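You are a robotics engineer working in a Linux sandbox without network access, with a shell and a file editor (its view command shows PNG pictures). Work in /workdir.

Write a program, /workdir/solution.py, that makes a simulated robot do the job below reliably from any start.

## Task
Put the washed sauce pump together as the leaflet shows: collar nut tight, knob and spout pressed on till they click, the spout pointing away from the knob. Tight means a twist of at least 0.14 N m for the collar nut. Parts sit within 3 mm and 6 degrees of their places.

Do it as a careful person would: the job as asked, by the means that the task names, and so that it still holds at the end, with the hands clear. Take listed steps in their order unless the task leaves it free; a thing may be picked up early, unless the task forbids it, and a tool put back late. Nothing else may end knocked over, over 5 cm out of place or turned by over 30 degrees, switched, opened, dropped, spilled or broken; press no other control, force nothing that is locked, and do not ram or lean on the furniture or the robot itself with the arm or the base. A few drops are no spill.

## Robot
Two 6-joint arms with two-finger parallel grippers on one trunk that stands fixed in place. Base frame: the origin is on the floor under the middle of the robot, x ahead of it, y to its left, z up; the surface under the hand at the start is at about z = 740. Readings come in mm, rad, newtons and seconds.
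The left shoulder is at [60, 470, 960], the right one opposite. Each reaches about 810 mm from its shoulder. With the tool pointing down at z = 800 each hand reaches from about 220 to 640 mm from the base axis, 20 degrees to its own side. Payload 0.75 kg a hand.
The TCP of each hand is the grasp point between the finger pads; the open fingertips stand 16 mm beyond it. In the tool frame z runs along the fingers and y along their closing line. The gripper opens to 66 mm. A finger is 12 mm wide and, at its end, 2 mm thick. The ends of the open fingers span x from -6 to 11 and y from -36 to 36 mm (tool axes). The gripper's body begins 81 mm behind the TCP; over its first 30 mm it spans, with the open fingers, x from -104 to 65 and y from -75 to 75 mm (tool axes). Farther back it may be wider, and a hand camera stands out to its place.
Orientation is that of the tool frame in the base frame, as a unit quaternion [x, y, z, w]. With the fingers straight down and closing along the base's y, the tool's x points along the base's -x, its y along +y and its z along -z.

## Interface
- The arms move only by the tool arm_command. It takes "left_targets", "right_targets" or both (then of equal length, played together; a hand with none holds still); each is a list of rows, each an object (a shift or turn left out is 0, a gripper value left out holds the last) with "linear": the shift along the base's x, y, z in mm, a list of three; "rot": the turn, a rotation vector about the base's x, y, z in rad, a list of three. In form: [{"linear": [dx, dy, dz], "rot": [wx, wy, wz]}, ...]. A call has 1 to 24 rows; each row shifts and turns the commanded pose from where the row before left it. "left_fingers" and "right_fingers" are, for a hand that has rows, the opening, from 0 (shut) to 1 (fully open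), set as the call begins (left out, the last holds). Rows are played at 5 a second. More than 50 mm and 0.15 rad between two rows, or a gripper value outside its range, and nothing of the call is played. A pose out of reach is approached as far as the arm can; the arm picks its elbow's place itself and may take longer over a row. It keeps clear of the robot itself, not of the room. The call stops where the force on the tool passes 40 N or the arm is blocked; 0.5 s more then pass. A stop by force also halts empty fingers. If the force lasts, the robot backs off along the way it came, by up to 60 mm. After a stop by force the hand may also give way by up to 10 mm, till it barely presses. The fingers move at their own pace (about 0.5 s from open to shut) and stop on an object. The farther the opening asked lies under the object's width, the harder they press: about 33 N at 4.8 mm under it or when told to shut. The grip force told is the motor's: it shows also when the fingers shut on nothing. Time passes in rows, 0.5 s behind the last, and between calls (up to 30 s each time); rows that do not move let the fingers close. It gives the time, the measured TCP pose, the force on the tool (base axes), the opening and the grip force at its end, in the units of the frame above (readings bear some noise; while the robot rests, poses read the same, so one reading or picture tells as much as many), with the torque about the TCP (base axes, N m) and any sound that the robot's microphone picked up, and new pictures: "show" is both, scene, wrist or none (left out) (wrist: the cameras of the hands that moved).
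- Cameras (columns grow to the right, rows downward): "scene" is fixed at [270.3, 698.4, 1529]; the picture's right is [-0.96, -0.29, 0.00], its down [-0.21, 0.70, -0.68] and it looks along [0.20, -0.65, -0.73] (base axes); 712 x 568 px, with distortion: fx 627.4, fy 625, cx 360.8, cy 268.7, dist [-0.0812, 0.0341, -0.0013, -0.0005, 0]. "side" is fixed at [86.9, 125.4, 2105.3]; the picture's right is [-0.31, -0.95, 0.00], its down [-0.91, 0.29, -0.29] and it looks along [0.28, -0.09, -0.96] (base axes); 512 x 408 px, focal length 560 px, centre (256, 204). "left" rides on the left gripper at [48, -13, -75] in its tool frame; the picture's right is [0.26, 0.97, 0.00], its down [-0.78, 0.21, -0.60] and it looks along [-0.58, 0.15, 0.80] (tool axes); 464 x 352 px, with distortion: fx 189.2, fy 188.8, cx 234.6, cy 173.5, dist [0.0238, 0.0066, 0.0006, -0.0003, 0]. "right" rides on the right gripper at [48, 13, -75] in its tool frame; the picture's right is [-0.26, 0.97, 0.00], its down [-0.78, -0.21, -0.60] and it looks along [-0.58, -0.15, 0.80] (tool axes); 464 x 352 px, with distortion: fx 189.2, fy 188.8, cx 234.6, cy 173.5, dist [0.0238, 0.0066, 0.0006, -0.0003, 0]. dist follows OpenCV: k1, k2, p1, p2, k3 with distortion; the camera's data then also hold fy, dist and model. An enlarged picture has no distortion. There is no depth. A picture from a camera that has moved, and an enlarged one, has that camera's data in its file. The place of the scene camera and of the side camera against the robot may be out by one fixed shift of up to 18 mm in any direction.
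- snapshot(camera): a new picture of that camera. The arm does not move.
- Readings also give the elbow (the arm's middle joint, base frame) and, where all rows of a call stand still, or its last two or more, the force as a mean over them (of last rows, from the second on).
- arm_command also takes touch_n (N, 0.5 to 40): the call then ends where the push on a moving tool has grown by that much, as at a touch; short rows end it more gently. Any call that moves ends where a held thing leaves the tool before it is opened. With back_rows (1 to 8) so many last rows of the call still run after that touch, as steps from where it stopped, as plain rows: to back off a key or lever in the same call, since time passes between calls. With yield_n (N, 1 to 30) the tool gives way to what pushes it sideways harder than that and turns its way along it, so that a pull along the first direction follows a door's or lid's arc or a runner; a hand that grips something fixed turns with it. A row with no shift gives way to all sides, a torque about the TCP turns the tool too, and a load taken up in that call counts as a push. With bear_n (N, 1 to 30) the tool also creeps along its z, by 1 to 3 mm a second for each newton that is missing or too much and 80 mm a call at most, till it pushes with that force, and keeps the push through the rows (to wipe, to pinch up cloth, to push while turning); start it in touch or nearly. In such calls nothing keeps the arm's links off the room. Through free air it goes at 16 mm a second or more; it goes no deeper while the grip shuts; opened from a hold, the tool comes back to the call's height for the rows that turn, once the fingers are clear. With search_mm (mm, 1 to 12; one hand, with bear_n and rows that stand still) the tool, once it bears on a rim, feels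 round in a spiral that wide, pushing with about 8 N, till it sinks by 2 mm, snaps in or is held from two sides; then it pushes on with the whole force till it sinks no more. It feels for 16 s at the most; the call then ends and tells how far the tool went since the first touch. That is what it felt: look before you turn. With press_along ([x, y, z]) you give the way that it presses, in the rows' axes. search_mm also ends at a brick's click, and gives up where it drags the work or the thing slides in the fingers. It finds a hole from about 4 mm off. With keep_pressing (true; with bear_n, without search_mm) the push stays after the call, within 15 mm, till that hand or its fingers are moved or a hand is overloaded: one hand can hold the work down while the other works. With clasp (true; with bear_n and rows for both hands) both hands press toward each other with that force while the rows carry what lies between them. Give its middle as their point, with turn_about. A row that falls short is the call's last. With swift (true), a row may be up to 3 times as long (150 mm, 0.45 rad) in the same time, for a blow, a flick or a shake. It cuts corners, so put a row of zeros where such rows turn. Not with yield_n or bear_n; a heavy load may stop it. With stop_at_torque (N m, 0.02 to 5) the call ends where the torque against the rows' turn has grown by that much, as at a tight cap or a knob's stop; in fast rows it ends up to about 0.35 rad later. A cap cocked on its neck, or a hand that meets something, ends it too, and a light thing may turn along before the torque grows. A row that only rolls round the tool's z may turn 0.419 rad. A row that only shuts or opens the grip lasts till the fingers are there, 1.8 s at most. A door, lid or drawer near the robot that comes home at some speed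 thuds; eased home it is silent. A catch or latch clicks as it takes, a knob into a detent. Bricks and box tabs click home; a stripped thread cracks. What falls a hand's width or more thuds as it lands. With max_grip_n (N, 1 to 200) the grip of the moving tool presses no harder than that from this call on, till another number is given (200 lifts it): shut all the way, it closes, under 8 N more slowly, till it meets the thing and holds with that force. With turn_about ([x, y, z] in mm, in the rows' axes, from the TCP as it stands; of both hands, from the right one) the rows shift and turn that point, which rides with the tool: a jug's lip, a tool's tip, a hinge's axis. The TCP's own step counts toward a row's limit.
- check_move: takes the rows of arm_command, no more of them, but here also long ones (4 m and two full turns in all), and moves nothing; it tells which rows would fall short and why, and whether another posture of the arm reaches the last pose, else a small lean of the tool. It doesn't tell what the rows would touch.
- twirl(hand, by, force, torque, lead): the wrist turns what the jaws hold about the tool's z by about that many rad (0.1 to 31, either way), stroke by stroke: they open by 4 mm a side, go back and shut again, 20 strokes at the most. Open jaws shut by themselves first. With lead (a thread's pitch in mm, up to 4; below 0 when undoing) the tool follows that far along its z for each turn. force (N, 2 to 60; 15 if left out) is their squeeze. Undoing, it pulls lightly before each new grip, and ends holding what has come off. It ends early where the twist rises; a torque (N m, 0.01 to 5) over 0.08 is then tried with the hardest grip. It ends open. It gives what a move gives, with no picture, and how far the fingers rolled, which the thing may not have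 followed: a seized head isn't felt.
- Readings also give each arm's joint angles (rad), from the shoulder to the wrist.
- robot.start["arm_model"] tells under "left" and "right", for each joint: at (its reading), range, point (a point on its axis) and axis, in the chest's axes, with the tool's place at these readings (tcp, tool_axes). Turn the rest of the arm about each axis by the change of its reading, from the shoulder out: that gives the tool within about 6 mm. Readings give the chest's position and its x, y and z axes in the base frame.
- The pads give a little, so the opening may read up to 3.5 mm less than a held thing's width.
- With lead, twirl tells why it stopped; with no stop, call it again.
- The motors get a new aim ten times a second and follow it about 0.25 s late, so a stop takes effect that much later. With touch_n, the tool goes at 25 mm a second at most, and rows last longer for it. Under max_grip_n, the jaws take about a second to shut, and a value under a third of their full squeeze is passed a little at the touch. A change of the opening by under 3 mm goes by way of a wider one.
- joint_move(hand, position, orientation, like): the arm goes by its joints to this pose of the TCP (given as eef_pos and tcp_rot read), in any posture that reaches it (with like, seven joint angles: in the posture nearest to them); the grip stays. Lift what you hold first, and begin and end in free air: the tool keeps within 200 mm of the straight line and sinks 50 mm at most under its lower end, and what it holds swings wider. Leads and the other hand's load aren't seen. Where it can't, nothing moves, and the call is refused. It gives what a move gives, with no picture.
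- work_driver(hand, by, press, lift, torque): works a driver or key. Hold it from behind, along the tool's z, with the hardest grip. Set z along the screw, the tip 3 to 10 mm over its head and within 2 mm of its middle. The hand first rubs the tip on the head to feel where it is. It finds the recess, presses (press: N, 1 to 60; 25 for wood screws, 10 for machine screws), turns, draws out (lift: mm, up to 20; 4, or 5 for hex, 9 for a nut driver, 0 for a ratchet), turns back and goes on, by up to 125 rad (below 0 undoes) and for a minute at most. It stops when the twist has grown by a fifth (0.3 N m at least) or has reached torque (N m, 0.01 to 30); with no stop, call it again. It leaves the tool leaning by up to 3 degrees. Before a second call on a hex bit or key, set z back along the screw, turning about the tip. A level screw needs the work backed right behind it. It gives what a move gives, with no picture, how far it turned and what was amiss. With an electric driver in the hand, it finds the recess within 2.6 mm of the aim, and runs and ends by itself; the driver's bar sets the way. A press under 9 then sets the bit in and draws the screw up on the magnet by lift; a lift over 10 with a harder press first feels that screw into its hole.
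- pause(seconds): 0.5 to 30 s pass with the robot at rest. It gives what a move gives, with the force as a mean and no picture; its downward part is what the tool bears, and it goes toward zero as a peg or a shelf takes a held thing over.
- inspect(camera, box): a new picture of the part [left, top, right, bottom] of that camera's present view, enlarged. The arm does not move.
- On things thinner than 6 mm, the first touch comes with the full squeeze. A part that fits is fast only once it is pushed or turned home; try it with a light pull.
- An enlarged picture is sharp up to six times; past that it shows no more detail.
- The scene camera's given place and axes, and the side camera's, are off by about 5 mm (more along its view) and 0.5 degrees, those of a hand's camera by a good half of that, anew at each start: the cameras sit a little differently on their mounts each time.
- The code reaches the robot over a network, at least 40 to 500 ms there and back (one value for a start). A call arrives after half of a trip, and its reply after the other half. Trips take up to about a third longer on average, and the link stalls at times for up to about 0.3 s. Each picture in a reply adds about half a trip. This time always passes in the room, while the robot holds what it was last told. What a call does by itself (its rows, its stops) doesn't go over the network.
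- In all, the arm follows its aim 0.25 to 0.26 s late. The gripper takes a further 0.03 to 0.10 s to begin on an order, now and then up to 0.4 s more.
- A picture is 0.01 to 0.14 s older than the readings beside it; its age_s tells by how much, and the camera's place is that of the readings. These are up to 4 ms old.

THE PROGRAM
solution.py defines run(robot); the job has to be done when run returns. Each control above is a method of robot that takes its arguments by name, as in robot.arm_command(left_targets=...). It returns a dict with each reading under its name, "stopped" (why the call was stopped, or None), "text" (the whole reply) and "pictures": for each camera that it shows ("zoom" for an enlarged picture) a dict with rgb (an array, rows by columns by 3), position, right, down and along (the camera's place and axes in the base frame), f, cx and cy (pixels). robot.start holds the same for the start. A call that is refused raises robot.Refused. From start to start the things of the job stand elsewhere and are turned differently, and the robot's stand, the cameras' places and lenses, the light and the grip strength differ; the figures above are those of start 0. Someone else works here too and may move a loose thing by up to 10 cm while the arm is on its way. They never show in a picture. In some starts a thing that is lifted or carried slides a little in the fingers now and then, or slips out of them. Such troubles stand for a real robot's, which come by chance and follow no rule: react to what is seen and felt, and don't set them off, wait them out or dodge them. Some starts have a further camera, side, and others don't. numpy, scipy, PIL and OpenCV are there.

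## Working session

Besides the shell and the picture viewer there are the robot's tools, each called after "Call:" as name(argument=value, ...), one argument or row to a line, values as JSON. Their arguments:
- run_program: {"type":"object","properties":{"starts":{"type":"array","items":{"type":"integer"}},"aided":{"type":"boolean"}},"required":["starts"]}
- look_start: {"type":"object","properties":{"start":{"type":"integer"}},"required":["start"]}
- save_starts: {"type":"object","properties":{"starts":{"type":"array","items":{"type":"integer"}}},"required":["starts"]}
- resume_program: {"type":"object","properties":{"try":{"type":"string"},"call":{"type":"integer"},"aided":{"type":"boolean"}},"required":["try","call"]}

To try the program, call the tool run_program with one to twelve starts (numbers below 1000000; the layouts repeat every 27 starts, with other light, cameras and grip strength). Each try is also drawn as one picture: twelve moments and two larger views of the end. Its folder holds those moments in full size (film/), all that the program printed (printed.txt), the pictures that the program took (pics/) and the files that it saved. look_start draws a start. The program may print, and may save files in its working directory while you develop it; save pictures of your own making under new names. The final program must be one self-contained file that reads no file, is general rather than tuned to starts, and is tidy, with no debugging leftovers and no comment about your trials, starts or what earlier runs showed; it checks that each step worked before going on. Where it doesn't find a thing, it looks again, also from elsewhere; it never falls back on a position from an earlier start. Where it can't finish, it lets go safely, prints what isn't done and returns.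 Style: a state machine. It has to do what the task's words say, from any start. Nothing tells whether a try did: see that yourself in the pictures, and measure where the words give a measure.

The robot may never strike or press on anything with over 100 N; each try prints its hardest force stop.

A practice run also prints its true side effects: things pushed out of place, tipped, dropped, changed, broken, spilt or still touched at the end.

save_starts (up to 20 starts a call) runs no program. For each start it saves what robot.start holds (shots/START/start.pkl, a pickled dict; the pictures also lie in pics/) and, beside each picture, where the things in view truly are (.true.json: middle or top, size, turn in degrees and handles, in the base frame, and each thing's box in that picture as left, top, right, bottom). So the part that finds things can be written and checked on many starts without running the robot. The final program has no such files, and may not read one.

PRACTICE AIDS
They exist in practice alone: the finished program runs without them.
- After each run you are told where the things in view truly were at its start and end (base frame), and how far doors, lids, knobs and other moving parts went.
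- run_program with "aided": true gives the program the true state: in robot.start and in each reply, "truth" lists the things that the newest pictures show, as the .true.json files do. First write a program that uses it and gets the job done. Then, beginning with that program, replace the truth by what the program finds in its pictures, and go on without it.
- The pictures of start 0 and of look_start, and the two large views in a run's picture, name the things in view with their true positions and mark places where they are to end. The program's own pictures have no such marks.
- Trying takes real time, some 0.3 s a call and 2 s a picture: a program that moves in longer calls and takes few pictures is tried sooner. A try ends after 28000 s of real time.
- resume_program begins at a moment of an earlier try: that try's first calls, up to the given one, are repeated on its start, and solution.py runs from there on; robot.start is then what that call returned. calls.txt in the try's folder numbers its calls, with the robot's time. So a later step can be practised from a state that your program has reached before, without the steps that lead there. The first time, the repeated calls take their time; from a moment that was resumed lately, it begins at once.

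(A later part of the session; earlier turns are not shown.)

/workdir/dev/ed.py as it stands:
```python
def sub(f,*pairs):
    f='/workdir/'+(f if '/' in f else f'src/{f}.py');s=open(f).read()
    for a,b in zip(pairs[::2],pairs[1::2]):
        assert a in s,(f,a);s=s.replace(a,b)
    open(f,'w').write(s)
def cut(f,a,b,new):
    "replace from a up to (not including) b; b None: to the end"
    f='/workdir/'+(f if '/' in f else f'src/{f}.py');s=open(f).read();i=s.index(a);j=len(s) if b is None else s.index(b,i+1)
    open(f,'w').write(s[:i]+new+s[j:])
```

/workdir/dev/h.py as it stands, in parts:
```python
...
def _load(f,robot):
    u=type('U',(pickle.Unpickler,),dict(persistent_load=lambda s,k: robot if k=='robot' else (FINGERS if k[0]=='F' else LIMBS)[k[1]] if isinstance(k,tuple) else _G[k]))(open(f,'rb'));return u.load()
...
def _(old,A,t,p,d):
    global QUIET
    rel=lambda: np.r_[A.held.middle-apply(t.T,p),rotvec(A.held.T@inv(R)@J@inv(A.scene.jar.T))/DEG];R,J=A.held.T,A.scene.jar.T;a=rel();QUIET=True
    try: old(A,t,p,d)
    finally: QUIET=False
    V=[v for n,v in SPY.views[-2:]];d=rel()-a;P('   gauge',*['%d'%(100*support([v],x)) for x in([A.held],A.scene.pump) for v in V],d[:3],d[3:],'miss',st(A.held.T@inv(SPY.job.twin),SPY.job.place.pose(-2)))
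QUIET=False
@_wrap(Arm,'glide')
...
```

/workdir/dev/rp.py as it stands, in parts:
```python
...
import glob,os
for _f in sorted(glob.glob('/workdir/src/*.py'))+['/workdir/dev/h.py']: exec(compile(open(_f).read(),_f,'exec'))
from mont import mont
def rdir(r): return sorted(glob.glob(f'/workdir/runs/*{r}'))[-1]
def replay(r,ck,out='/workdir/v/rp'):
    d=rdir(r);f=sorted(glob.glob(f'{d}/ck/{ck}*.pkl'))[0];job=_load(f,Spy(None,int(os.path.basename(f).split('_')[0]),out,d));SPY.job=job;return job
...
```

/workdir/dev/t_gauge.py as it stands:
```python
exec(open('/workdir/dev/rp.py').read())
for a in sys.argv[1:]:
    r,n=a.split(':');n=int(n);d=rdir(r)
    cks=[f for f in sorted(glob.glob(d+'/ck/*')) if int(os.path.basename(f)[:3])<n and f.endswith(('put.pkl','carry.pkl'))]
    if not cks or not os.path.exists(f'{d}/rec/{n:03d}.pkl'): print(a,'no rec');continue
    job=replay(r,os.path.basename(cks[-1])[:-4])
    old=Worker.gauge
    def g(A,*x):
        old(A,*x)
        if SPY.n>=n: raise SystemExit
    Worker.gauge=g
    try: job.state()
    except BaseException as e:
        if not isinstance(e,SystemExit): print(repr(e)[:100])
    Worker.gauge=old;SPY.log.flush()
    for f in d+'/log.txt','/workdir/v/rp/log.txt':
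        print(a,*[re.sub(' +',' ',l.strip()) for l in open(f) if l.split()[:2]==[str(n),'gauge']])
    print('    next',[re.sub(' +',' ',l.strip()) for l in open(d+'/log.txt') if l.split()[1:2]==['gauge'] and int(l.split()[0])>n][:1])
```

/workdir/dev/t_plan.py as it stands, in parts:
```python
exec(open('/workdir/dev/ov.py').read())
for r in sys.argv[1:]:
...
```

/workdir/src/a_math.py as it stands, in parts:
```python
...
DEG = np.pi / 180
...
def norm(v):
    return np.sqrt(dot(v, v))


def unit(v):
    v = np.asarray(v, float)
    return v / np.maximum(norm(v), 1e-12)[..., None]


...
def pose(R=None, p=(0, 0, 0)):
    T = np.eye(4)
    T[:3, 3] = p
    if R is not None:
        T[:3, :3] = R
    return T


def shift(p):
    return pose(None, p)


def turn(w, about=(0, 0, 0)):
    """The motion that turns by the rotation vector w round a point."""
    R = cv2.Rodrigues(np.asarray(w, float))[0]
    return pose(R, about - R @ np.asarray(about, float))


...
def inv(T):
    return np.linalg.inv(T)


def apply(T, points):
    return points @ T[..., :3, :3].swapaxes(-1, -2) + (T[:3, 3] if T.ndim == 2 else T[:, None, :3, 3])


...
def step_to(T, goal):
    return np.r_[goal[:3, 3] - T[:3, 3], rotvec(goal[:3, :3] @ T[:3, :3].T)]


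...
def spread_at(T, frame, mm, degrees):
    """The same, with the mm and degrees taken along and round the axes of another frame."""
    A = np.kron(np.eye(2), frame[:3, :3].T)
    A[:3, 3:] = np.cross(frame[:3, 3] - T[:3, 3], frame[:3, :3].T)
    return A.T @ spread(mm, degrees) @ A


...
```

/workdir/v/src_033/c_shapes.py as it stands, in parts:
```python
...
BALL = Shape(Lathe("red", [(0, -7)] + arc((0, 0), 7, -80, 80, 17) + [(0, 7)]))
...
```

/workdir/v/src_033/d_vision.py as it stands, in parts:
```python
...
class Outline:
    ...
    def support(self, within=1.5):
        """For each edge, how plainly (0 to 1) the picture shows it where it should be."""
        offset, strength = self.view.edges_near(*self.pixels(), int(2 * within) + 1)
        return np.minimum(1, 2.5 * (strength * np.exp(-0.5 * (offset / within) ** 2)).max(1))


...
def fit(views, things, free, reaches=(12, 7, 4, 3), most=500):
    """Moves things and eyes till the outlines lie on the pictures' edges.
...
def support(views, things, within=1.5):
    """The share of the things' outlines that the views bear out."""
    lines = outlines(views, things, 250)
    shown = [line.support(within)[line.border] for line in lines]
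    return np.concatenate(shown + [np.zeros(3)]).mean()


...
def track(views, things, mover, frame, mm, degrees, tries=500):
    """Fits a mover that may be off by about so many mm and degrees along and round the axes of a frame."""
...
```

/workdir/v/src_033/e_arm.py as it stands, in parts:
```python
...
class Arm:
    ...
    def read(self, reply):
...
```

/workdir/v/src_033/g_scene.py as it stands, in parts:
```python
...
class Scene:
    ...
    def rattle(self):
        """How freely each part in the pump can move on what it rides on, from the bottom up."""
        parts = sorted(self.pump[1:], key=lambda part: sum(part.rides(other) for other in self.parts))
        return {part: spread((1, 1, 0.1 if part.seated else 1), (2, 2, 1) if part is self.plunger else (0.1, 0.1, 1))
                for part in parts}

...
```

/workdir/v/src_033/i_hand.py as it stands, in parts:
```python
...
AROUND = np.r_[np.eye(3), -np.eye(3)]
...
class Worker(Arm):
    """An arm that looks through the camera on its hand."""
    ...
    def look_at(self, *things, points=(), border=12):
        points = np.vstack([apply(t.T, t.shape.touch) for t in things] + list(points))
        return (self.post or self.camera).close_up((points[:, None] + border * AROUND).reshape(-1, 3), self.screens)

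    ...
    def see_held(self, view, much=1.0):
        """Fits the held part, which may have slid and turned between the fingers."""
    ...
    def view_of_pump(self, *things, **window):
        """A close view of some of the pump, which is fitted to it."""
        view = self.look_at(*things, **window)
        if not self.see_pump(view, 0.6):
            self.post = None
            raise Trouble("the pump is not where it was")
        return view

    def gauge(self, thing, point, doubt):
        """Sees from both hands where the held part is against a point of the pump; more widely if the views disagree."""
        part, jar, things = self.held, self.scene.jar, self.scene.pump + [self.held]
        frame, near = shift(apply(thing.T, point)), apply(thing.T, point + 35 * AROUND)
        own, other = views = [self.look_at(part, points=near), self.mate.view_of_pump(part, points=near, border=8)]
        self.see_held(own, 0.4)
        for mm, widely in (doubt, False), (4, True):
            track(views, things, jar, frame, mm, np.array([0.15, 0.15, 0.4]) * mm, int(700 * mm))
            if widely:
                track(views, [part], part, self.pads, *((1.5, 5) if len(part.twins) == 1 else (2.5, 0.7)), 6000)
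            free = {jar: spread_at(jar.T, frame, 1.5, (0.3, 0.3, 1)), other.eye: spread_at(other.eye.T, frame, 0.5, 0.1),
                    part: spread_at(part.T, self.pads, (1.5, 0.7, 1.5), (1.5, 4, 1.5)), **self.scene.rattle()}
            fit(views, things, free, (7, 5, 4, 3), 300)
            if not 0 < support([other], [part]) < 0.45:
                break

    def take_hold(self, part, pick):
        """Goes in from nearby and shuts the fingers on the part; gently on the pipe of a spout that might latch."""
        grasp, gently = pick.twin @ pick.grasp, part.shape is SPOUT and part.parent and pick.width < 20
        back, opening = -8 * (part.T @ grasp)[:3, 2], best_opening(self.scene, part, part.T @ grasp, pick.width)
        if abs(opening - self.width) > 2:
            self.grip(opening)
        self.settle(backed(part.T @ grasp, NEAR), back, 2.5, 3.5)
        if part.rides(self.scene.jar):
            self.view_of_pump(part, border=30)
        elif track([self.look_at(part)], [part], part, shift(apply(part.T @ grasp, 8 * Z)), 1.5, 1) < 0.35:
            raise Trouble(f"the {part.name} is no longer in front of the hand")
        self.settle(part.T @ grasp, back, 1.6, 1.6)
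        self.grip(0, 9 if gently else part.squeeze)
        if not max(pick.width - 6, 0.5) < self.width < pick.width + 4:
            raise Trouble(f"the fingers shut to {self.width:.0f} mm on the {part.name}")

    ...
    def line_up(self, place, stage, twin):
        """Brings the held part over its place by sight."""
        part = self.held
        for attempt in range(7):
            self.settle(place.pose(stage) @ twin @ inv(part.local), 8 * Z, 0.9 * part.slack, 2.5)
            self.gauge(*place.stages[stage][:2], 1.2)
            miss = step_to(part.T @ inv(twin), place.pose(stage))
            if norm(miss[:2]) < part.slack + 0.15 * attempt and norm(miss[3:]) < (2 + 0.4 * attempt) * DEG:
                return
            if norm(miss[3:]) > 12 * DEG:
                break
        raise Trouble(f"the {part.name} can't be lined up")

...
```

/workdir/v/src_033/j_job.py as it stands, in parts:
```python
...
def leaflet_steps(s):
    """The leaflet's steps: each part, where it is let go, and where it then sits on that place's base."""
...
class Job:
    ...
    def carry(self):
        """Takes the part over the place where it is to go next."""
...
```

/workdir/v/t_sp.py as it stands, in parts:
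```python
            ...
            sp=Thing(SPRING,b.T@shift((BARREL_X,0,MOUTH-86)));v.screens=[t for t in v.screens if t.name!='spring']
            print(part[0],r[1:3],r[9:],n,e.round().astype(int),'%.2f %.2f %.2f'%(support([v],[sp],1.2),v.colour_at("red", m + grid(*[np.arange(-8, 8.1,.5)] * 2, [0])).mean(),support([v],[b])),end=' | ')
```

```bash
cd /workdir && sed -n '/^class Outline/,/^def track/p' src/d_vision.py
```

```text
class Outline:
    """The edges of one thing that one view should show."""

    def __init__(self, view, thing, most=500):
        view, thing = self.view, self.thing = view.plain(thing)
        shape = thing.shape
        for more in 1, 3:
            index, border = shape.outline(apply(inv(thing.T), view.eye.T[:3, 3]), more * most)
            seen = view.sees(apply(thing.T, shape.edge[index]), thing)
            if seen.sum() > most / 4:
                break
        self.points, self.way, self.border = shape.edge[index[seen]], unit(shape.way[index[seen]]), border[seen]

    def pixels(self):
        """Where the edges fall, and their normals there."""
        uv = self.view.project(apply(self.thing.T, self.points))[0]
        way = unit(self.view.project(apply(self.thing.T, self.points + 0.1 * self.way))[0] - uv)
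        return uv, way[:, ::-1] * (1, -1)

    def measure(self, reach):
        """Looks for the edges within so many pixels of where they should be."""
        view, points = self.view, apply(self.thing.T, self.points)
        self.uv, self.normal = self.pixels()
        self.offset, self.strength = view.edges_near(self.uv, self.normal, reach)
        self.pull = np.stack([dot(view.project(points + 0.05 * e)[0] - self.uv, self.normal) / 0.05
                              for e in (X, Y, Z)], 1)
        self.trust = np.where(self.border, 1.0, 0.3) * elbow_room(self.uv)

    def follows(self, mover):
        """1 if the edges go with the mover, -1 if the eye does, 0 if both do or neither."""
        return self.thing.rides(mover) - self.view.eye.rides(mover)

    def lever(self, mover):
        """How far each edge moves in the picture for each of the six ways that the mover can step."""
        return self.follows(mover) * np.c_[self.pull, np.cross(apply(self.thing.T, self.points) - mover.T[:3, 3], self.pull)]

    def match(self, moved, width):
        """The offset that each edge asks for, and its weight, once the edges have moved by so much."""
        vote = self.strength * np.exp(-0.5 * ((self.offset - moved[:, None]) / width) ** 2)
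        total = vote.sum(1)
        sharp = vote ** 2
        return (sharp * self.offset).sum(1) / (sharp.sum(1) + 1e-30), self.trust * total / (total + 0.15)

    def support(self, within=1.5):
        """For each edge, how plainly (0 to 1) the picture shows it where it should be."""
        offset, strength = self.view.edges_near(*self.pixels(), int(2 * within) + 1)
        return np.minimum(1, 2.5 * (strength * np.exp(-0.5 * (offset / within) ** 2)).max(1))


def outlines(views, things, most=500):
    found = [Outline(view, thing, most) for view in views for thing in things
             if view.frames(apply(thing.T, thing.shape.edge[::23])).any()]
    return [o for o in found if len(o.points) >= 6]


def fit(views, things, free, reaches=(12, 7, 4, 3), most=500):
    """Moves things and eyes till the outlines lie on the pictures' edges.

    free maps each thing or eye that may move, parents first, to the information matrix of its present pose.
    Gives the covariance of the steps of them all, in that order.
    """
    slot = {mover: slice(6 * i, 6 * i + 6) for i, mover in enumerate(free)}
    home = {mover: Thing(None, mover.local, mover.parent) for mover in free}
    prior = np.zeros((6 * len(free),) * 2)
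    for mover, s in slot.items():
        prior[s, s] = free[mover]
    for round_, reach in enumerate(reaches):
        if round_ % 2 == 0:
            lines = outlines(views, things, most)
        for line in lines:
            line.measure(reach)
            line.J = np.hstack([line.lever(mover) for mover in free])
        back = np.concatenate([step_to(mover.T, home[mover].T) for mover in free])
        step = np.zeros(len(prior))
        for width in np.geomspace(0.6 * reach, max(0.2 * reach, 0.8), 6):
            H, g = prior.copy(), prior @ back
            for line in lines:
                target, weight = line.match(line.J @ step, width)
                weighted = line.J.T * (weight / max(0.6, width / 2) ** 2)
                H += weighted @ line.J
                g += weighted @ target
            step = np.linalg.solve(H, g)
        for mover, s in reversed(slot.items()):
            mover.T = nudge(mover.T, step[s])
    return inv(H)


def support(views, things, within=1.5):
    """The share of the things' outlines that the views bear out."""
    lines = outlines(views, things, 250)
    shown = [line.support(within)[line.border] for line in lines]
    return np.concatenate(shown + [np.zeros(3)]).mean()


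def explained(views, thing):
    """The length of the thing's edges that the views show, less that of those they don't."""
    return sum((line.support(2) - 0.45) @ elbow_room(line.pixels()[0]) for line in outlines(views, [thing], 900))


def evidence(views, thing):
    """How well (0 to 1) outline and colours bear out that the thing is there, and how much of it should show."""
    total, shown, doubt = 0, 0, 0.1
    for view, thing in [view.plain(thing) for view in views]:
        index = thing.shape.front(apply(inv(thing.T), view.eye.T[:3, 3]), 80)
        points = apply(thing.T, thing.shape.skin[index])
        seen, colours = view.sees(points, thing), thing.shape.colour[index]
        if seen.sum() > 4:
            coloured = sum(view.colour_at(c, points[seen & (colours == c)]).sum() for c in set(colours)) / seen.sum()
            within = np.clip(0.4 * view.scale(thing.middle), 1.3, 4)
            enough, doubt = (0.3, 0.04) if view.scale(thing.middle) > CLOSE else (0.7, doubt)
            total += seen.mean() * support([view], [thing], within) * ramp(coloured, enough / 7, enough)
            shown += seen.mean()
    return total / (shown + doubt), shown


def edge_maps(view, cell):
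    """For eight directions of the normal, how plainly an edge runs through each cell of the picture."""
    if ("maps", cell) not in view.cache:
        xx, xy, yy = view.slope_products(1.0 if cell < 4 else 1.6)
        size = np.sqrt(np.hypot(xx - yy, 2 * xy))
        size = np.maximum(size - 0.7 * cv2.blur(size, (7, 7)) - 1, 0)
        size, way = size / (size + 2), np.arctan2(2 * xy, xx - yy)
        maps = []
        for k in range(8):
            m = size * np.clip(3 * np.cos(way - np.float32(k * np.pi / 4)) - 1.7, 0, 1)
            m = cv2.GaussianBlur(cv2.dilate(m, np.ones((cell + 1, cell + 1))), (0, 0), 0.4 * cell)[::cell, ::cell]
            maps.append(m - 0.7 * cv2.blur(m, (9, 9)))
        view.cache["maps", cell] = np.pad(np.array(maps), ((0, 0), (1, 1), (1, 1)))
    return view.cache["maps", cell]


def edge_score(view, uv, normal, cell):
    maps = edge_maps(view, cell)
    k = np.rint(np.arctan2(normal[..., 1], normal[..., 0]) * 8 / np.pi).astype(int) % 8
    at = np.clip(uv / cell + 1.5, 0, np.array(maps.shape[:0:-1]) - 1).astype(int)
    return maps[k, at[..., 1], at[..., 0]]


def hunt(views, things, mover, steps, cell, keep=4):
    """The few poses, out of the mover's pose nudged by each step, that put most outline on edges."""
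    score = np.zeros(len(steps))
    turns, origin = Rotation.from_rotvec(steps[:, 3:]).as_matrix(), mover.T[:3, 3]
    for line in (line for line in outlines(views, things, 100) if line.follows(mover)):
        points = apply(line.thing.T, np.vstack([line.points, line.points + 0.1 * line.way])) - origin
        for part in np.array_split(np.arange(len(steps)), len(steps) // 500 + 1):
            if line.follows(mover) < 0:
                moved = (points - steps[part, None, :3]) @ turns[part]
            else:
                moved = points @ turns[part].transpose(0, 2, 1) + steps[part, None, :3]
            uv, ahead = np.split(line.view.project(moved + origin)[0], 2, 1)
            found = edge_score(line.view, uv, (ahead - uv)[..., ::-1] * (1, -1), cell)
            score[part] += found @ np.where(line.border, 1, 0.3) * min(1, np.ptp(uv[0], axis=0).max() / cell / 12)
    best, size = [], steps.std(0) + 1e-9
    for i in np.argsort(-score)[:60]:
        if len(best) < keep and all(norm((steps[i] - steps[j]) / size) > 0.7 for j in best):
            best.append(i)
    return [nudge(mover.T, steps[i]) for i in best]


def likely_poses(view, shape, rests, spots):
    """Ways for a shape to rest on the spots, each with how well it suits the view's edges and colours."""
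    eye, colours = view.eye.T[:3, 3], sorted(set(shape.colour))
    scale = view.f[0] / np.median(view.project(spots)[1])
    cell = max(3, round(2.2 * scale))
    view, thing = view.plain(Thing(shape, shift(spots.mean(0))))
    tinted = [np.pad(cv2.blur(np.float32(view.looks(c)), (cell, cell))[::cell, ::cell], 1) for c in colours]
    maps = np.vstack([edge_maps(view, cell), tinted])
    arms, blind = (np.pad(view.taken_by(*LIMBS, *more)[::cell, ::cell], 1) for more in ([], [JAR]))
    maps[:, arms] = 0
    maps[:, blind] = np.maximum(maps[:, blind].T, [0.05] * 8 + [0.47] * len(colours)).T
    strides = np.int32([1, maps.shape[2]])
    index = (view.project(spots)[0] / cell + 1.5).astype(np.int32) @ strides
    near = cv2.dilate(cv2.blur(np.max(tinted, 0), (3, 3)), disc(int(shape.radius * scale / cell) + 5 | 1))
    spots, index = (a[near.take(index, mode="clip") > 0.5] for a in (spots, index))
    blocks, found = (spots[:, :2] // (0.12 * view.f[0] / scale)) @ (1, 100), []
    for block in np.unique(blocks):
        here = np.flatnonzero(blocks == block)
        middle = spots[here].mean(0)
        ways = np.rint(5 * unit((eye - middle) @ rests[:, :3, :3])).tolist()
        points, tints = (np.array(a) for a in zip(*[thing.shape.aspect(tuple(way)) for way in ways]))
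        uv = (view.project(apply(rests, points) + middle)[0] - view.project(middle)[0]) / cell
        rim, _, outside, inside = np.split(np.rint(uv).astype(np.int32) @ strides, [40, 80, 100], 1)
        rim += np.rint(heading(uv[:, 40:80] - uv[:, :40]) * 8 / np.pi + 4).astype(int) % 8 * maps[0].size
        inside += (8 + np.searchsorted(colours, tints)) * maps[0].size
        for some in np.array_split(here, len(here) * len(rests) // 30000 + 1):
            spot, rest = np.nonzero(maps.take(index[some, None, None] + inside[:, ::4], mode="clip").mean(-1) > 0.45)
            score = sum(weight * maps.take(index[some[spot], None] + offsets[rest], mode="clip").mean(-1)
                        for weight, offsets in ((3, rim), (1, inside), (-0.6, outside + 8 * maps[0].size)))
            found += [(score[i], shift(spots[some[spot[i]]]) @ rests[rest[i]]) for i in np.argsort(-score)[:25]]
    return found


def distinct(found, keep):
    """The best few scored poses that differ from each other."""
    best = []
    for _, T in sorted(found, key=lambda f: -f[0])[:300]:
        if len(best) < keep and all(norm(step_to(T, other) / np.repeat((15, 0.7), 3)) > 1 for other in best):
            best.append(T)
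    return best


def scatter(n, mm, degrees):
    """Steps strewn evenly up to these limits; the first is no step."""
    even = (np.outer(np.arange(n), np.sqrt([7, 11, 13, 2, 3, 5])) + 0.5) % 1 * 2 - 1
    return even * np.r_[np.ones(3) * mm, np.ones(3) * degrees * DEG]


def best_fit(views, things, mover, poses, known, reaches=(12, 7, 4, 3)):
    """Fits the mover from each of these poses and keeps the one that the pictures bear out best."""
    results = []
    for mover.T in poses:
        fit(views, things, {mover: known}, reaches, 250)
        results.append((support(views, things), mover.T))
    share, mover.T = max(results, key=lambda r: r[0])
    return share


def steps_at(T, frame, steps):
    """Steps along and round the axes of a frame, as steps of the pose T."""
    shifts, turns, arm = steps[:, :3] @ frame[:3, :3].T, steps[:, 3:] @ frame[:3, :3].T, T[:3, 3] - frame[:3, 3]
    return np.c_[shifts + Rotation.from_rotvec(turns).apply(arm) - arm, turns]


def track(views, things, mover, frame, mm, degrees, tries=500):
```

```bash
cd /workdir && cat > /tmp/e3.py <<'EOF'
exec(open('/workdir/dev/ed.py').read())
cut('i_hand','    def gauge(self','    def take_hold','''    def gauge(self, thing, point, doubt):
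        """Sees from both hands where the held part is against a point of the pump, ever more widely till the views agree.

        Gives how well they do: how plainly this hand sees the pump, and the other one the part, where they are reckoned.
        """
        part, jar, pump = self.held, self.scene.jar, self.scene.pump
        frame, near = shift(apply(thing.T, point)), apply(thing.T, point + 35 * AROUND)
        own, other = views = [self.look_at(part, points=near), self.mate.view_of_pump(part, points=near, border=8)]
        self.see_held(own, 0.4)
        things, results = pump + [part], []
        start = {mover: mover.local for mover in (*things, other.eye)}
        for handicap, mm in (0, doubt), (0.01, 4), (0.1, 14):
            restore(start)
            track(views, things, jar, frame, mm, np.array([0.15, 0.15, 0.4]) * min(mm, 4), int(max(700 * mm, 10 * mm ** 3)))
            if handicap:
                track(views, [part], part, self.pads, *((1.5, 5) if len(part.twins) == 1 else (2.5, 0.7)), 6000)
            free = {jar: spread_at(jar.T, frame, 1.5, (0.3, 0.3, 1)), other.eye: spread_at(other.eye.T, frame, 0.5, 0.1),
                    part: spread_at(part.T, self.pads, (1.5, 0.7, 1.5), (1.5, 4, 1.5)), **self.scene.rattle()}
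            fit(views, things, free, (7, 5, 4, 3), 300)
            shares = support([own], pump), support([other], [part]) * (part.shape is not BALL)
            results.append((min(share or 1 for share in shares) - handicap, {mover: mover.local for mover in start}))
            if results[-1][0] > 0.6:
                break
        agreement, best = max(results, key=lambda r: r[0])
        restore(best)
        return agreement

''')
sub('d_vision','def steps_at(T','''def restore(poses):
    for thing, local in poses.items():
        thing.local = local


def steps_at(T''')
sub('dev/h.py',"    try: old(A,t,p,d)\n","    try: res=old(A,t,p,d)\n","SPY.job.place.pose(-2)))\nQUIET","SPY.job.place.pose(-2)));return res\nQUIET")
EOF
python3 /tmp/e3.py; cp dev/h.py dev/h_base.py; sed -n '/^class Thing/,/^class [A-Z]/p' src/b_solids.py | head -50; cat > dev/t_wide.py <<'EOF'
exec(open('/workdir/dev/rp.py').read())
cv2.setNumThreads(1)
k=int(sys.argv[1]);rng=np.random.default_rng(k);out=f'/workdir/v/rp{k}'
G=Worker.gauge.__wrapped__
for r in sys.argv[2:]:
    d=rdir(r)
    for f in sorted(glob.glob(d+'/ck/*carry.pkl')):
        job=replay(r,os.path.basename(f)[:-4],out);QUIET=True
        SPY.flush=lambda: None
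        def g(A,t,p,dd):
            n=SPY.n;S=job.scene;mv=S.pump+[A.held,A.mate.post.eye];st0={m:m.local for m in mv}
            rel=lambda: A.held.middle-apply(t.T,p)
            t0=time.time();a0=G(A,t,p,dd);ref=rel();t1=time.time()
            restore(st0);SPY.n=n;o=unit(rng.normal(size=3)*(1,1,.6))*rng.uniform(14,24)
            S.jar.T=shift(o)@turn(rng.normal(size=3)*.7*DEG,apply(t.T,p))@S.jar.T
            log=[];oldres=restore
            def rs(x):
                V=[v for _,v in SPY.views[-2:]];log.append('%.0f:%d/%d'%(norm(rel()-ref),100*support([V[0]],S.pump),100*support([V[1]],[A.held])));oldres(x)
            globals()['restore']=rs
            try: a1=G(A,t,p,dd)
            finally: globals()['restore']=oldres
            print(r[-2:],n,A.held.name[-6:],'%.2f %.2f'%(a0,a1),*log[1:],'t %.0f %.0f'%(t1-t0,time.time()-t1),'BAD'*int(norm(rel()-ref)>1.5),flush=True)
            raise SystemExit
        Worker.gauge=g
        try: job.state()
        except SystemExit: pass
        except Exception as e: print(repr(e)[:100])
EOF
(timeout 280 python3 dev/t_wide.py 0 031_start72 031_start67 > /tmp/w0 2>&1 & timeout 280 python3 dev/t_wide.py 1 031_start73 031_start84 > /tmp/w1 2>&1; wait); cat /tmp/w0 /tmp/w1
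```

```text
TypeError("'NoneType' object is not subscriptable")
TypeError("'NoneType' object is not subscriptable")
TypeError("'NoneType' object is not subscriptable")
TypeError("'NoneType' object is not subscriptable")
TypeError("'NoneType' object is not subscriptable")
TypeError("'NoneType' object is not subscriptable")
TypeError("'NoneType' object is not subscriptable")
TypeError("'NoneType' object is not subscriptable")
TypeError("'NoneType' object is not subscriptable")
TypeError("'NoneType' object is not subscriptable")
TypeError("'NoneType' object is not subscriptable")
TypeError("'NoneType' object is not subscriptable")
TypeError("'NoneType' object is not subscriptable")
TypeError("'NoneType' object is not subscriptable")
TypeError("'NoneType' object is not subscriptable")
TypeError("'NoneType' object is not subscriptable")
TypeError("'NoneType' object is not subscriptable")
TypeError("'NoneType' object is not subscriptable")
TypeError("'NoneType' object is not subscriptable")
TypeError("'NoneType' object is not subscriptable")
TypeError("'NoneType' object is not subscriptable")
TypeError("'NoneType' object is not subscriptable")
TypeError("'NoneType' object is not subscriptable")
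TypeError("'NoneType' object is not subscriptable")
TypeError("'NoneType' object is not subscriptable")
TypeError("'NoneType' object is not subscriptable")
TypeError("'NoneType' object is not subscriptable")
TypeError("'NoneType' object is not subscriptable")
TypeError("'NoneType' object is not subscriptable")
TypeError("'NoneType' object is not subscriptable")
TypeError("'NoneType' object is not subscriptable")
TypeError("'NoneType' object is not subscriptable")
TypeError("'NoneType' object is not subscriptable")
TypeError("'NoneType' object is not subscriptable")
TypeError("'NoneType' object is not subscriptable")
TypeError("'NoneType' object is not subscriptable")
TypeError("'NoneType' object is not subscriptable")
TypeError("'NoneType' object is not subscriptable")
TypeError("'NoneType' object is not subscriptable")
TypeError("'NoneType' object is not subscriptable")
TypeError("'NoneType' object is not subscriptable")
TypeError("'NoneType' object is not subscriptable")
TypeError("'NoneType' object is not subscriptable")
TypeError("'NoneType' object is not subscriptable")
TypeError("'NoneType' object is not subscriptable")
TypeError("'NoneType' object is not subscriptable")
TypeError("'NoneType' object is not subscriptable")
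TypeError("'NoneType' object is not subscriptable")
TypeError("'NoneType' object is not subscriptable")
```

```bash
cd /workdir && sed -i 's/except Exception as e: print(repr(e)\[:100\])/except Exception as e: print(traceback.format_exc()[-700:])/' dev/t_wide.py; timeout 20 python3 dev/t_wide.py 0 031_start72 2>&1 | head -20;  grep -n -A45 '^class Thing' src/*.py | cut -d- -f3- | head -60
```

```text
src/d_vision.py:6:class Thing:
    """Something with a pose, which may ride on a parent: a part, a fixture, a piece of the robot or a camera."""

    def __init__(self, shape=None, local=None, parent=None, margin=0.5):
        self.shape, self.local, self.parent, self.margin = shape, local, parent, margin

    @property
    def T(self):
        return self.parent.T @ self.local if self.parent else self.local

    @T.setter
    def T(self, T):
        self.local = inv(self.parent.T) @ T if self.parent else T

    @property
    def middle(self):
        return apply(self.T, self.shape.middle)

    def attach(self, parent):
        self.parent, self.T = parent, self.T

    def rides(self, other):
        return self is other or (self.parent is not None and self.parent.rides(other))

    def distance(self, points):
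        return self.shape.distance(apply(inv(self.T), points))


def disc(size):
    return cv2.getStructuringElement(cv2.MORPH_ELLIPSE, (size, size))


def told_pose(picture):
    R = np.c_[picture["right"], picture["down"], picture["along"]]
    return pose(Rotation.from_matrix(R).as_matrix(), picture["position"])


class View:
    """One picture, the eye that took it and the things that may stand in its way."""

    def __init__(self, picture, eye, screens=()):
        self.rgb, self.eye, self.screens = np.asarray(picture["rgb"]), eye, list(screens)
        self.f = np.array([picture["f"], picture.get("fy", picture["f"])])
        self.centre = np.array([picture["cx"], picture["cy"]]) - 0.5
        self.lens = picture.get("dist", np.zeros(5))
        self.size = np.array(self.rgb.shape[1::-1])
```

```bash
cd /workdir && timeout 15 python3 -u dev/t_wide.py 0 031_start72 2>&1 | head -20
```

```text
kdir/dev/t_wide.py", line 25, in <module>
    try: job.state()
         ~~~~~~~~~^^
  File "/workdir/src/j_job.py", line 195, in carry
    arm.mate.watch(self.place.point(0))
    ~~~~~~~~~~~~~~^^^^^^^^^^^^^^^^^^^^^
  File "/workdir/src/i_hand.py", line 153, in watch
    self.post = Camera(self.robot, self.name, Thing(None, inv(self.scene.jar.T) @ self.eye.T, self.scene.jar))
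                ~~~~~~^^^^^^^^^^^^^^^^^^^^^^^^^^^^^^^^^^^^^^^^^^^^^^^^^^^^^^^^^^^^^^^^^^^^^^^^^^^^^^^^^^^^^^^^
  File "/workdir/src/d_vision.py", line 418, in __init__
    self.first = View(robot.start["pictures"][name], eye)
                      ~~~~~~~~~~~^^^^^^^^^^^^
TypeError: 'NoneType' object is not subscriptable

kdir/dev/t_wide.py", line 25, in <module>
    try: job.state()
         ~~~~~~~~~^^
  File "/workdir/src/j_job.py", line 195, in carry
    arm.mate.watch(self.place.point(0))
    ~~~~~~~~~~~~~~^^^^^^^^^^^^^^^^^^^^^
```

```bash
cd /workdir && sed -i "s|SPY.flush=lambda: None|SPY.flush=lambda: None;SPY.start=pickle.load(open(d+'/start.pkl','rb'))|" dev/t_wide.py; (timeout 200 python3 -u dev/t_wide.py 0 031_start72 031_start67 > /tmp/w0 2>&1 & timeout 200 python3 -u dev/t_wide.py 1 031_start73 031_start84 > /tmp/w1 2>&1; wait); cat /tmp/w0 /tmp/w1 | head -70
```

```text
72 39 p body 0.73 0.65 13:6/51 13:2/51 0:75/80 t 1 2 
72 64 p body 0.76 0.66 14:70/49 15:70/50 0:81/76 t 1 2 
72 97 lid 0.67 0.55 8:48/85 8:48/85 0:64/82 t 1 3 
72 128 ball 0.88 0.73 15:21/66 15:21/66 7:82/4 t 2 5 BAD
72 158 ball 0.88 0.68 16:67/0 t 2 2 BAD
72 194 spring 0.84 0.72 9:57/52 9:54/53 0:90/82 t 2 6 
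72 232 lunger 0.88 0.86 1:86/92 t 3 3 
72 260 ar nut 0.83 0.74 13:74/8 13:75/8 0:84/88 t 2 5 
72 492 ring 0.87 0.87 0:86/91 t 2 1 
72 548 ring 0.93 0.83 16:21/85 16:20/88 0:93/93 t 1 4 
72 579 knob 0.86 0.79 17:22/15 17:22/17 0:90/88 t 2 8 
72 616 spout 0.80 0.71 19:35/25 19:35/23 0:89/81 t 6 18 
72 644 spout 0.78 0.68 10:12/71 10:12/71 0:91/78 t 5 15 
67 40 p body 0.77 0.67 10:23/61 10:24/60 0:86/76 t 1 3 
67 126 lid 0.50 0.40 0:40/80 0:40/81 0:40/81 t 3 3 
73 103 p body 0.79 0.70 16:10/68 17:17/68 1:80/80 t 1 4 
73 143 lid 0.76 0.68 3:68/80 t 1 1 BAD
73 180 ball 0.80 0.59 9:58/0 9:58/0 20:13/0 t 2 6 BAD
73 212 ball 0.91 0.81 14:58/12 14:57/49 1:90/72 t 2 7 
73 244 spring 0.86 0.76 22:34/36 20:28/44 0:86/89 t 2 6 
73 322 lunger 0.78 0.72 3:0/71 t 2 2 BAD
73 359 ar nut 0.74 0.66 9:36/51 9:35/52 0:76/90 t 1 3 
73 579 ring 0.88 0.89 0:88/91 t 2 2 
73 611 ring 0.90 0.90 0:89/92 t 2 3 
73 642 knob 0.88 0.79 22:30/21 22:28/23 0:88/88 t 3 6 
73 701 spout 0.75 0.66 26:16/40 26:17/40 0:87/76 t 7 14 
73 734 spout 0.73 0.74 0:90/73 t 6 7 
84 35 p body 0.56 0.48 19:48/37 19:46/37 0:69/57 t 3 3 
84 93 lid 0.78 0.68 25:41/43 25:47/45 0:79/77 t 2 6 
84 135 ball 0.83 0.72 18:36/0 17:36/0 0:82/0 t 1 5 
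```

```bash
cd /workdir && cat > /tmp/e4.py <<'EOF'
exec(open('/workdir/dev/ed.py').read())
sub('i_hand','''            shares = support([own], pump), support([other], [part]) * (part.shape is not BALL)
            results.append((min(share or 1 for share in shares) - handicap, {mover: mover.local for mover in start}))
''','''            shares = support([own], pump) or 1, (support([other], [part]) or 1) + 0.3 * (part.shape is BALL)
            results.append((min(shares) - handicap, {mover: mover.local for mover in start}))
''','''            self.gauge(*place.stages[stage][:2], 1.2)
            miss = step_to(part.T @ inv(twin), place.pose(stage))
            if norm(miss[:2]) <''','''            sure = self.gauge(*place.stages[stage][:2], 1.2) > 0.3
            miss = step_to(part.T @ inv(twin), place.pose(stage))
            if sure and norm(miss[:2]) <''')
EOF
python3 /tmp/e4.py; sed -i "s|job=replay(r,os.path.basename(cks\[-1\])\[:-4\])|&;SPY.start=pickle.load(open(d+'/start.pkl','rb'))|; s|        old(A,\*x)|        res=old(A,*x)|; s|        if SPY.n>=n: raise SystemExit|&\n        return res|" dev/t_gauge.py
(timeout 240 python3 -u dev/t_wide.py 2 031_start93 031_start97 031_start71 > /tmp/w0 2>&1 & timeout 240 python3 -u dev/t_gauge.py 031_start67:135 028_start47:230 028_start47:236 029_start56:158 031_start67:201 029_start13:601 029_start13:619 029_start53:744 > /tmp/w1 2>&1; wait); cat /tmp/w0 /tmp/w1 | head -70
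```

```text
93 62 p body 0.77 0.67 33:0/35 33:0/33 1:76/81 t 1 3 
93 121 lid 0.69 0.70 0:82/70 t 1 1 
93 154 ball 0.88 0.21 27:13/0 27:13/0 2:68/0 t 2 6 BAD
93 190 ball 0.86 0.77 3:81/9 2:83/11 0:86/92 t 3 7 
93 226 spring 0.77 0.67 25:24/66 26:24/67 0:89/76 t 3 7 
93 279 lunger 0.78 0.68 18:38/38 18:37/37 0:92/78 t 3 10 
93 314 ar nut 0.81 0.71 15:22/81 15:22/83 0:80/88 t 1 6 
93 527 ring 0.90 0.80 16:26/30 16:26/30 0:90/91 t 2 8 
93 562 ring 0.85 0.85 0:89/85 t 2 2 
93 601 knob 0.89 0.79 16:36/17 16:36/15 0:91/89 t 2 8 
93 638 spout 0.83 0.72 4:22/82 4:22/82 0:84/82 t 3 9 
", line 114, in _
    old(A,*a,**k)
    ~~~^^^^^^^^^^
  File "/workdir/src/e_arm.py", line 195, in follow
    self.send(aims, **options)
    ~~~~~~~~~^^^^^^^^^^^^^^^^^
  File "/workdir/dev/h.py", line 49, in <lambda>
    new=functools.wraps(old)(lambda *a,**k: f(old,*a,**k))
                                            ~^^^^^^^^^^^^
  File "/workdir/dev/h.py", line 140, in _
    return old(A,aims,opening,**k)
  File "/workdir/src/e_arm.py", line 179, in send
    raise Trouble(f"the {self.name} arm was {why}")
Trouble: the left arm was stopped in row 3 (left hand): the force on the tool passed its limit at 40 N (the readings are from after the stop); the commanded pose is now the measured one

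", line 114, in _
    old(A,*a,**k)
    ~~~^^^^^^^^^^
  File "/workdir/src/e_arm.py", line 195, in follow
    self.send(aims, **options)
    ~~~~~~~~~^^^^^^^^^^^^^^^^^
  File "/workdir/dev/h.py", line 49, in <lambda>
    new=functools.wraps(old)(lambda *a,**k: f(old,*a,**k))
                                            ~^^^^^^^^^^^^
  File "/workdir/dev/h.py", line 140, in _
    return old(A,aims,opening,**k)
  File "/workdir/src/e_arm.py", line 179, in send
    raise Trouble(f"the {self.name} arm was {why}")
Trouble: the left arm was stopped in row 4 (left hand): the force on the tool passed its limit at 40 N (the readings are from after the stop); the commanded pose is now the measured one

", line 114, in _
    old(A,*a,**k)
    ~~~^^^^^^^^^^
  File "/workdir/src/e_arm.py", line 195, in follow
    self.send(aims, **options)
    ~~~~~~~~~^^^^^^^^^^^^^^^^^
  File "/workdir/dev/h.py", line 49, in <lambda>
    new=functools.wraps(old)(lambda *a,**k: f(old,*a,**k))
                                            ~^^^^^^^^^^^^
  File "/workdir/dev/h.py", line 140, in _
    return old(A,aims,opening,**k)
  File "/workdir/src/e_arm.py", line 179, in send
    raise Trouble(f"the {self.name} arm was {why}")
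Trouble: the left arm was stopped in row 3 (left hand): the force on the tool passed its limit at 40 N (the readings are from after the stop); the commanded pose is now the measured one

", line 114, in _
    old(A,*a,**k)
    ~~~^^^^^^^^^^
  File "/workdir/src/e_arm.py", line 195, in follow
    self.send(aims, **options)
    ~~~~~~~~~^^^^^^^^^^^^^^^^^
  File "/workdir/dev/h.py", line 49, in <lambda>
    new=functools.wraps(old)(lambda *a,**k: f(old,*a,**k))
                                            ~^^^^^^^^^^^^
  File "/workdir/dev/h.py", line 140, in _
    return old(A,aims,opening,**k)
  File "/workdir/src/e_arm.py", line 179, in send
    raise Trouble(f"the {self.name} arm was {why}")
Trouble: the left arm was stopped in row 4 (left hand): the force on the tool passed its limit at 40 N (the readings are from after the stop); the commanded pose is now the measured one
```

```bash
cd /workdir && grep -E '^(93|97|71) ' /tmp/w0 | tail -n +12; cut -c1-170 /tmp/w1
```

```text
93 718 spout 0.66 0.56 23:15/18 23:15/18 0:81/65 t 3 6 
93 748 spout 0.71 0.61 6:73/37 6:73/40 0:89/70 t 3 8 
97 41 p body 0.75 0.75 0:75/76 t 0 0 
97 100 lid 0.87 0.77 18:19/44 18:24/44 0:89/86 t 1 3 
97 130 ball 0.83 0.76 27:2/0 27:2/0 1:85/0 t 1 4 
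97 164 ball 0.74 0.56 24:37/0 24:37/0 7:65/0 t 3 6 BAD
97 204 spring 0.78 0.67 16:6/59 15:8/61 0:77/85 t 3 6 
031_start67:135 135 gauge 75 70 35 87 [2.4 2.2 3.9] [-0. -0.6 0.3] miss [-3.2 -1.7 -5.2][ 0.1 0.6 -0.3]
031_start67:135 135 gauge 74 76 57 86 [ 0.4 -0.5 4.3] [-0.2 -0.4 -0.1] miss [-1.2 1. -5.5][0.2 0.4 0.1]
    next ['139 gauge 78 82 84 83 [-1.9 -2.1 0. ] [-0.2 0.4 -0.3] miss [1.5 1.3 0.1][ 0.2 -0.5 0. ]']
028_start47:230 230 gauge 92 5 84 83 [-0.5 1.5 -4. ] [-2. 2.6 1.7] miss [ 1. -2. 1.6][ 1.7 -2.3 -2.3]
028_start47:230 230 gauge 91 26 88 82 [-0.5 1.7 -5.4] [0.1 1.8 1.8] miss [ 1.1 -2.3 3. ][-0.4 -1.5 -2.4]
    next ['233 gauge 92 76 83 80 [-0.8 -0.8 4.5] [-1.7 2.2 -0.3] miss [ 1.6 1.8 -4.4][ 1.6 -2.4 0.3]']
028_start47:236 236 gauge 90 7 81 80 [-0.3 0.9 -1.3] [-2.9 1.1 0.2] miss [ 0.3 -2. 0.7][ 2.9 -1. -0.2]
028_start47:236
    next ['239 gauge 90 0 85 79 [ 0.5 -1.5 3. ] [-0.8 0.6 0.4] miss [-1.3 0.7 -4.1][ 0.5 -0.4 -0.7]']
029_start56:158 158 gauge 91 28 88 76 [-0.3 -0.3 0. ] [-1.9 0.8 -0.1] miss [ 0.1 1.2 -1.9][ 2.1 -0.6 -0.1]
029_start56:158 158 gauge 87 84 85 74 [-1.2 -0.4 -3.3] [-4.7 -0.6 0.5] miss [1. 1.3 1.5][ 5. 0.9 -0.7]
    next ['184 gauge 87 87 82 86 [ 1.2 -0.1 0.9] [-7.3 -5.5 0.5] miss [ -2.4 -0.7 -20.8][12.2 6.2 0.1]']
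031_start67:201 201 gauge 93 31 86 64 [-1.4 0.1 -0.3] [-0.5 0.7 -0.3] miss [ 0.8 -1.2 -1.4][ 0.2 -0.4 0.2]
031_start67:201 201 gauge 93 31 82 64 [-1.3 0.1 -0.2] [-0. 0.3 -0.2] miss [ 0.8 -1.2 -1.5][-0.3 -0. 0.1]
    next ['232 gauge 62 76 80 87 [ 0.8 -0.5 -0.8] [ 1.1 1.1 -1.5] miss [ 2.7 2.5 -17. ][ 0.6 -1. 2.5]']
029_start13:601 601 gauge 45 22 76 81 [-1.1 6.9 1.4] [-10.6 0.7 -6. ] miss [ 2.5 2.8 -1.3][10.8 -0.7 6.6]
029_start13:601 601 gauge 55 75 84 81 [-1.7 0.1 -0.5] [-0.3 0. -0.1] miss [2.4 0.5 1.3][ 0.5 -0.1 0.5]
    next ['606 gauge 63 78 79 84 [ 0.5 0.5 -1.3] [ 1.5 -0.5 3.4] miss [ 0.2 -0.1 -21.8][-10.5 0.9 -6.8]']
029_start13:619 619 gauge 38 34 77 84 [-0.9 1.5 -0.8] [-7.6 0.6 -2.3] miss [ 2.3 5.1 -1.2][ 7.5 -0.4 3. ]
029_start13:619 619 gauge 58 75 78 84 [-1.1 -0.9 -1.5] [-0.1 0.3 0.5] miss [ 2.3 1.4 -0.2][-0. -0.1 -0.2]
    next ['624 gauge 67 82 78 83 [ 0.6 -3.3 1.7] [ 8.1 -0.7 2.3] miss [-0.7 -3.9 -2.4][-8.1 0.6 -3. ]']
029_start53:744 744 gauge 64 33 76 70 [ 0.9 -0.2 -1.1] [-0.1 -0.2 0.3] miss [-0.3 0.3 1.6][ 0.1 0.1 -0.1]
029_start53:744 744 gauge 64 33 76 70 [ 0.9 -0.2 -1.1] [-0.1 -0.2 0.3] miss [-0.3 0.3 1.6][ 0.1 0.1 -0.1]
    next []
```

```bash
cd /workdir && cat > /tmp/t5.py <<'EOF'
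exec(open('/workdir/dev/ov.py').read())
M=collections.defaultdict(list)
for d in sorted(glob.glob('/workdir/runs/03[01]_*')+glob.glob('/workdir/runs/029_*')):
    o=[]
    for f in sorted(glob.glob(d+'/ck/*_screw.pkl'))[:1]+sorted(glob.glob(d+'/ck/*_check_nut.pkl'))[:1]+sorted(glob.glob(d+'/ck/*_finish.pkl')):
        J=_load(f,SPY);S=J.scene
        for part,place,seat in leaflet_steps(S):
            if part.seated and part.shape is not BALL:
                s=step_to(seat,part.local)/np.repeat((1,DEG),3);M[part.name].append(s)
                if part is S.plunger: o.append(str(s[:5]))
    print(os.path.basename(d),*o)
for k,v in M.items(): v=np.array(v);print(k,np.median(v,0),np.percentile(abs(v),90,axis=0),abs(v).max(0))
EOF
python3 /tmp/t5.py
```

```text
029_start13 [ 0.1 -0.4  0.1 -0.6  0.3] [ 0.4  0.7  0.  -1.4 -0. ] [-0.2 -0.3 -0.2  0.1  0.4]
029_start50 [-0.7 -0.2 -0.1 -0.1  0.5] [ 0.7  0.5  0.1 -1.1 -0.6] [-1.6 -0.1  0.1 -0.2  0.9]
029_start51 [-0.8  0.6  0.1  0.6  0.4] [-0.7  0.9 -0.2  0.2  0.6] [-0.4  0.8  0.1  0.   1.7]
029_start53 [-0.3  0.1  0.2 -0.4 -0.3] [ 0.4 -0.5  0.2 -0.8  1.1] [0.1 0.8 0.  0.2 0.1]
029_start54 [-0.4 -0.3  0.1 -0.4  0.2] [-0.3  0.7  0.2  0.3 -0.1] [-0.1  0.8 -0.   0.7 -1.1]
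029_start56 [ 0.2 -0.1  0.  -0.3 -0.2] [0.7 1.6 0.2 0.4 1.5] [ 1.2  1.2 -0.  -0.5 -2.6]
029_start58 [0.4 0.  0.1 0.4 1. ] [ 1.1 -0.1  0.4 -0.7  0.4] [-0.8 -0.8  0.1 -0.2  0.6]
029_start61 [-1.1  0.1 -0.  -0.4  0.6] [-0.7  1.3  0.1  1.7 -3.7] [-0.5  1.8 -0.1  0.3  0.4]
030_start62 [-0.4  0.1  0.1 -0.8 -0.2] [-0.4  1.2  0.1 -1.  -0.4] [-1.2 -0.4  0.  -0.2  0.2]
030_start63 [-0.3  0.1  0.1 -0.2  0.3] [0.  0.7 0.3 0.5 0.3] [-1.6  4.   0.1 -0.5  1. ]
030_start65 [-0.9 -0.4  0.1 -0.5  0.2] [-1.  -1.2  0.2 -0.8 -4.3] [-0.4  0.2  0.   0.8 -0. ]
030_start82 [-0.4  0.5  0.3 -0.4  0. ] [0.2 0.8 0.3 0.3 0.8] [-5.9  1.3  0.1  0.2  0.4]
030_start84
030_start86 [ 0.2  0.2  0.1  0.2 -0.1] [ 0.7  0.   0.2 -0.5  1.3] [-1.2 -1.4 -0.1 -0.3 -1.6]
030_start87 [-0.3  0.3  0.  -0.4 -0.2] [-1.8 -0.3  0.2 -1.9  1.8] [-0.2 -0.6  0.1 -0.2  0.1]
030_start93 [-0.1 -0.3  0.   1.1  1.9] [ 1.4  1.2  0.3 -1.1  3. ]
031_start67 [-0.  -0.5  0.   0.1 -0.3] [ 0.  -0.3  0.1 -1.2 -0.1] [-0.1  0.   0.   0.5 -0.2]
031_start69 [ 0.   0.7  0.1 -0.3 -0.3] [ 0.2  0.5  0.2 -1.5  1. ] [-0.7 -0.  -0.   0.1  0.2]
031_start71 [-0.1 -0.2  0.1 -1.  -0.9] [-0.7 -1.3  0.  -1.7  0.6] [-1.3  1.3  0.1 -0.1 -0.3]
031_start72 [-0.7 -0.5  0.2 -0.6  0.3] [-1.1  0.8  0.4 -1.9  0.1] [-0.2  0.5  0.1 -0.3 -1.1]
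031_start73 [-0.1 -0.8  0.1 -0.6 -0.1] [-1.   0.8  0.1 -0.9  0. ] [-0.3  0.2 -0.1 -0.2 -0.4]
031_start84 [ 0.1 -0.2  0.2  0.3  0.1] [ 0.   0.6  0.2 -3.7 -2.3] [-0.8  1.3  0.2  0.5 -0.1]
031_start93 [-1.3 -0.   0.1 -0.4  0.5] [-0.9  0.3  0.3  0.7 -0.5] [-1.7 -1.3 -0.1 -0.7 -0.2]
031_start97 [-0.4  0.8 -0.   0.2 -2.5] [ 0.9  1.8  0.2 -2.2  1.6] [0.3 1.4 0.2 0.7 0.3]
pump body [ 0.4 -0.4 -0.  -0.  -0.1 -0.1] [3.  2.1 0.3 0.4 0.4 2. ] [5.5 2.9 0.5 0.6 0.9 4.6]
lid [-0.1  0.2  0.1 -0.1  0.1  0.3] [1.  1.2 0.3 0.3 0.3 1.6] [2.9 1.8 0.6 0.5 0.5 3.1]
spring [ 0.4  0.4 -0.7  0.   0.   0. ] [1.5 0.9 1.8 0.  0.  0. ] [3.4 2.3 2.2 0.  0.  0.1]
plunger [-0.3  0.2  0.1 -0.3  0.1  0.1] [1.3 1.3 0.3 1.4 1.8 2.6] [5.9 4.  0.4 3.7 4.3 4.6]
collar nut [-0.2  0.1 -9.7 -0.1  0.1  1.2] [0.6 1.4 9.8 0.2 0.3 5.4] [2.9 4.  9.9 0.3 0.3 8.1]
ring [ 0.2  0.2  0.1  0.   0.  -0.3] [0.8 0.7 0.2 0.1 0.2 2.9] [1.2 2.6 0.3 0.1 0.3 3.2]
knob [-0.5 -0.  -0.1 -0.  -0.  -0.1] [1.2 0.6 0.2 0.1 0.1 1. ] [1.3 1.4 0.2 0.1 0.3 1.6]
spout [-0.2 -0.1  0.2 -0.   0.  -0.1] [0.5 0.8 0.4 0.3 0.2 1. ] [3.7 1.6 1.  0.6 0.3 1.4]
```

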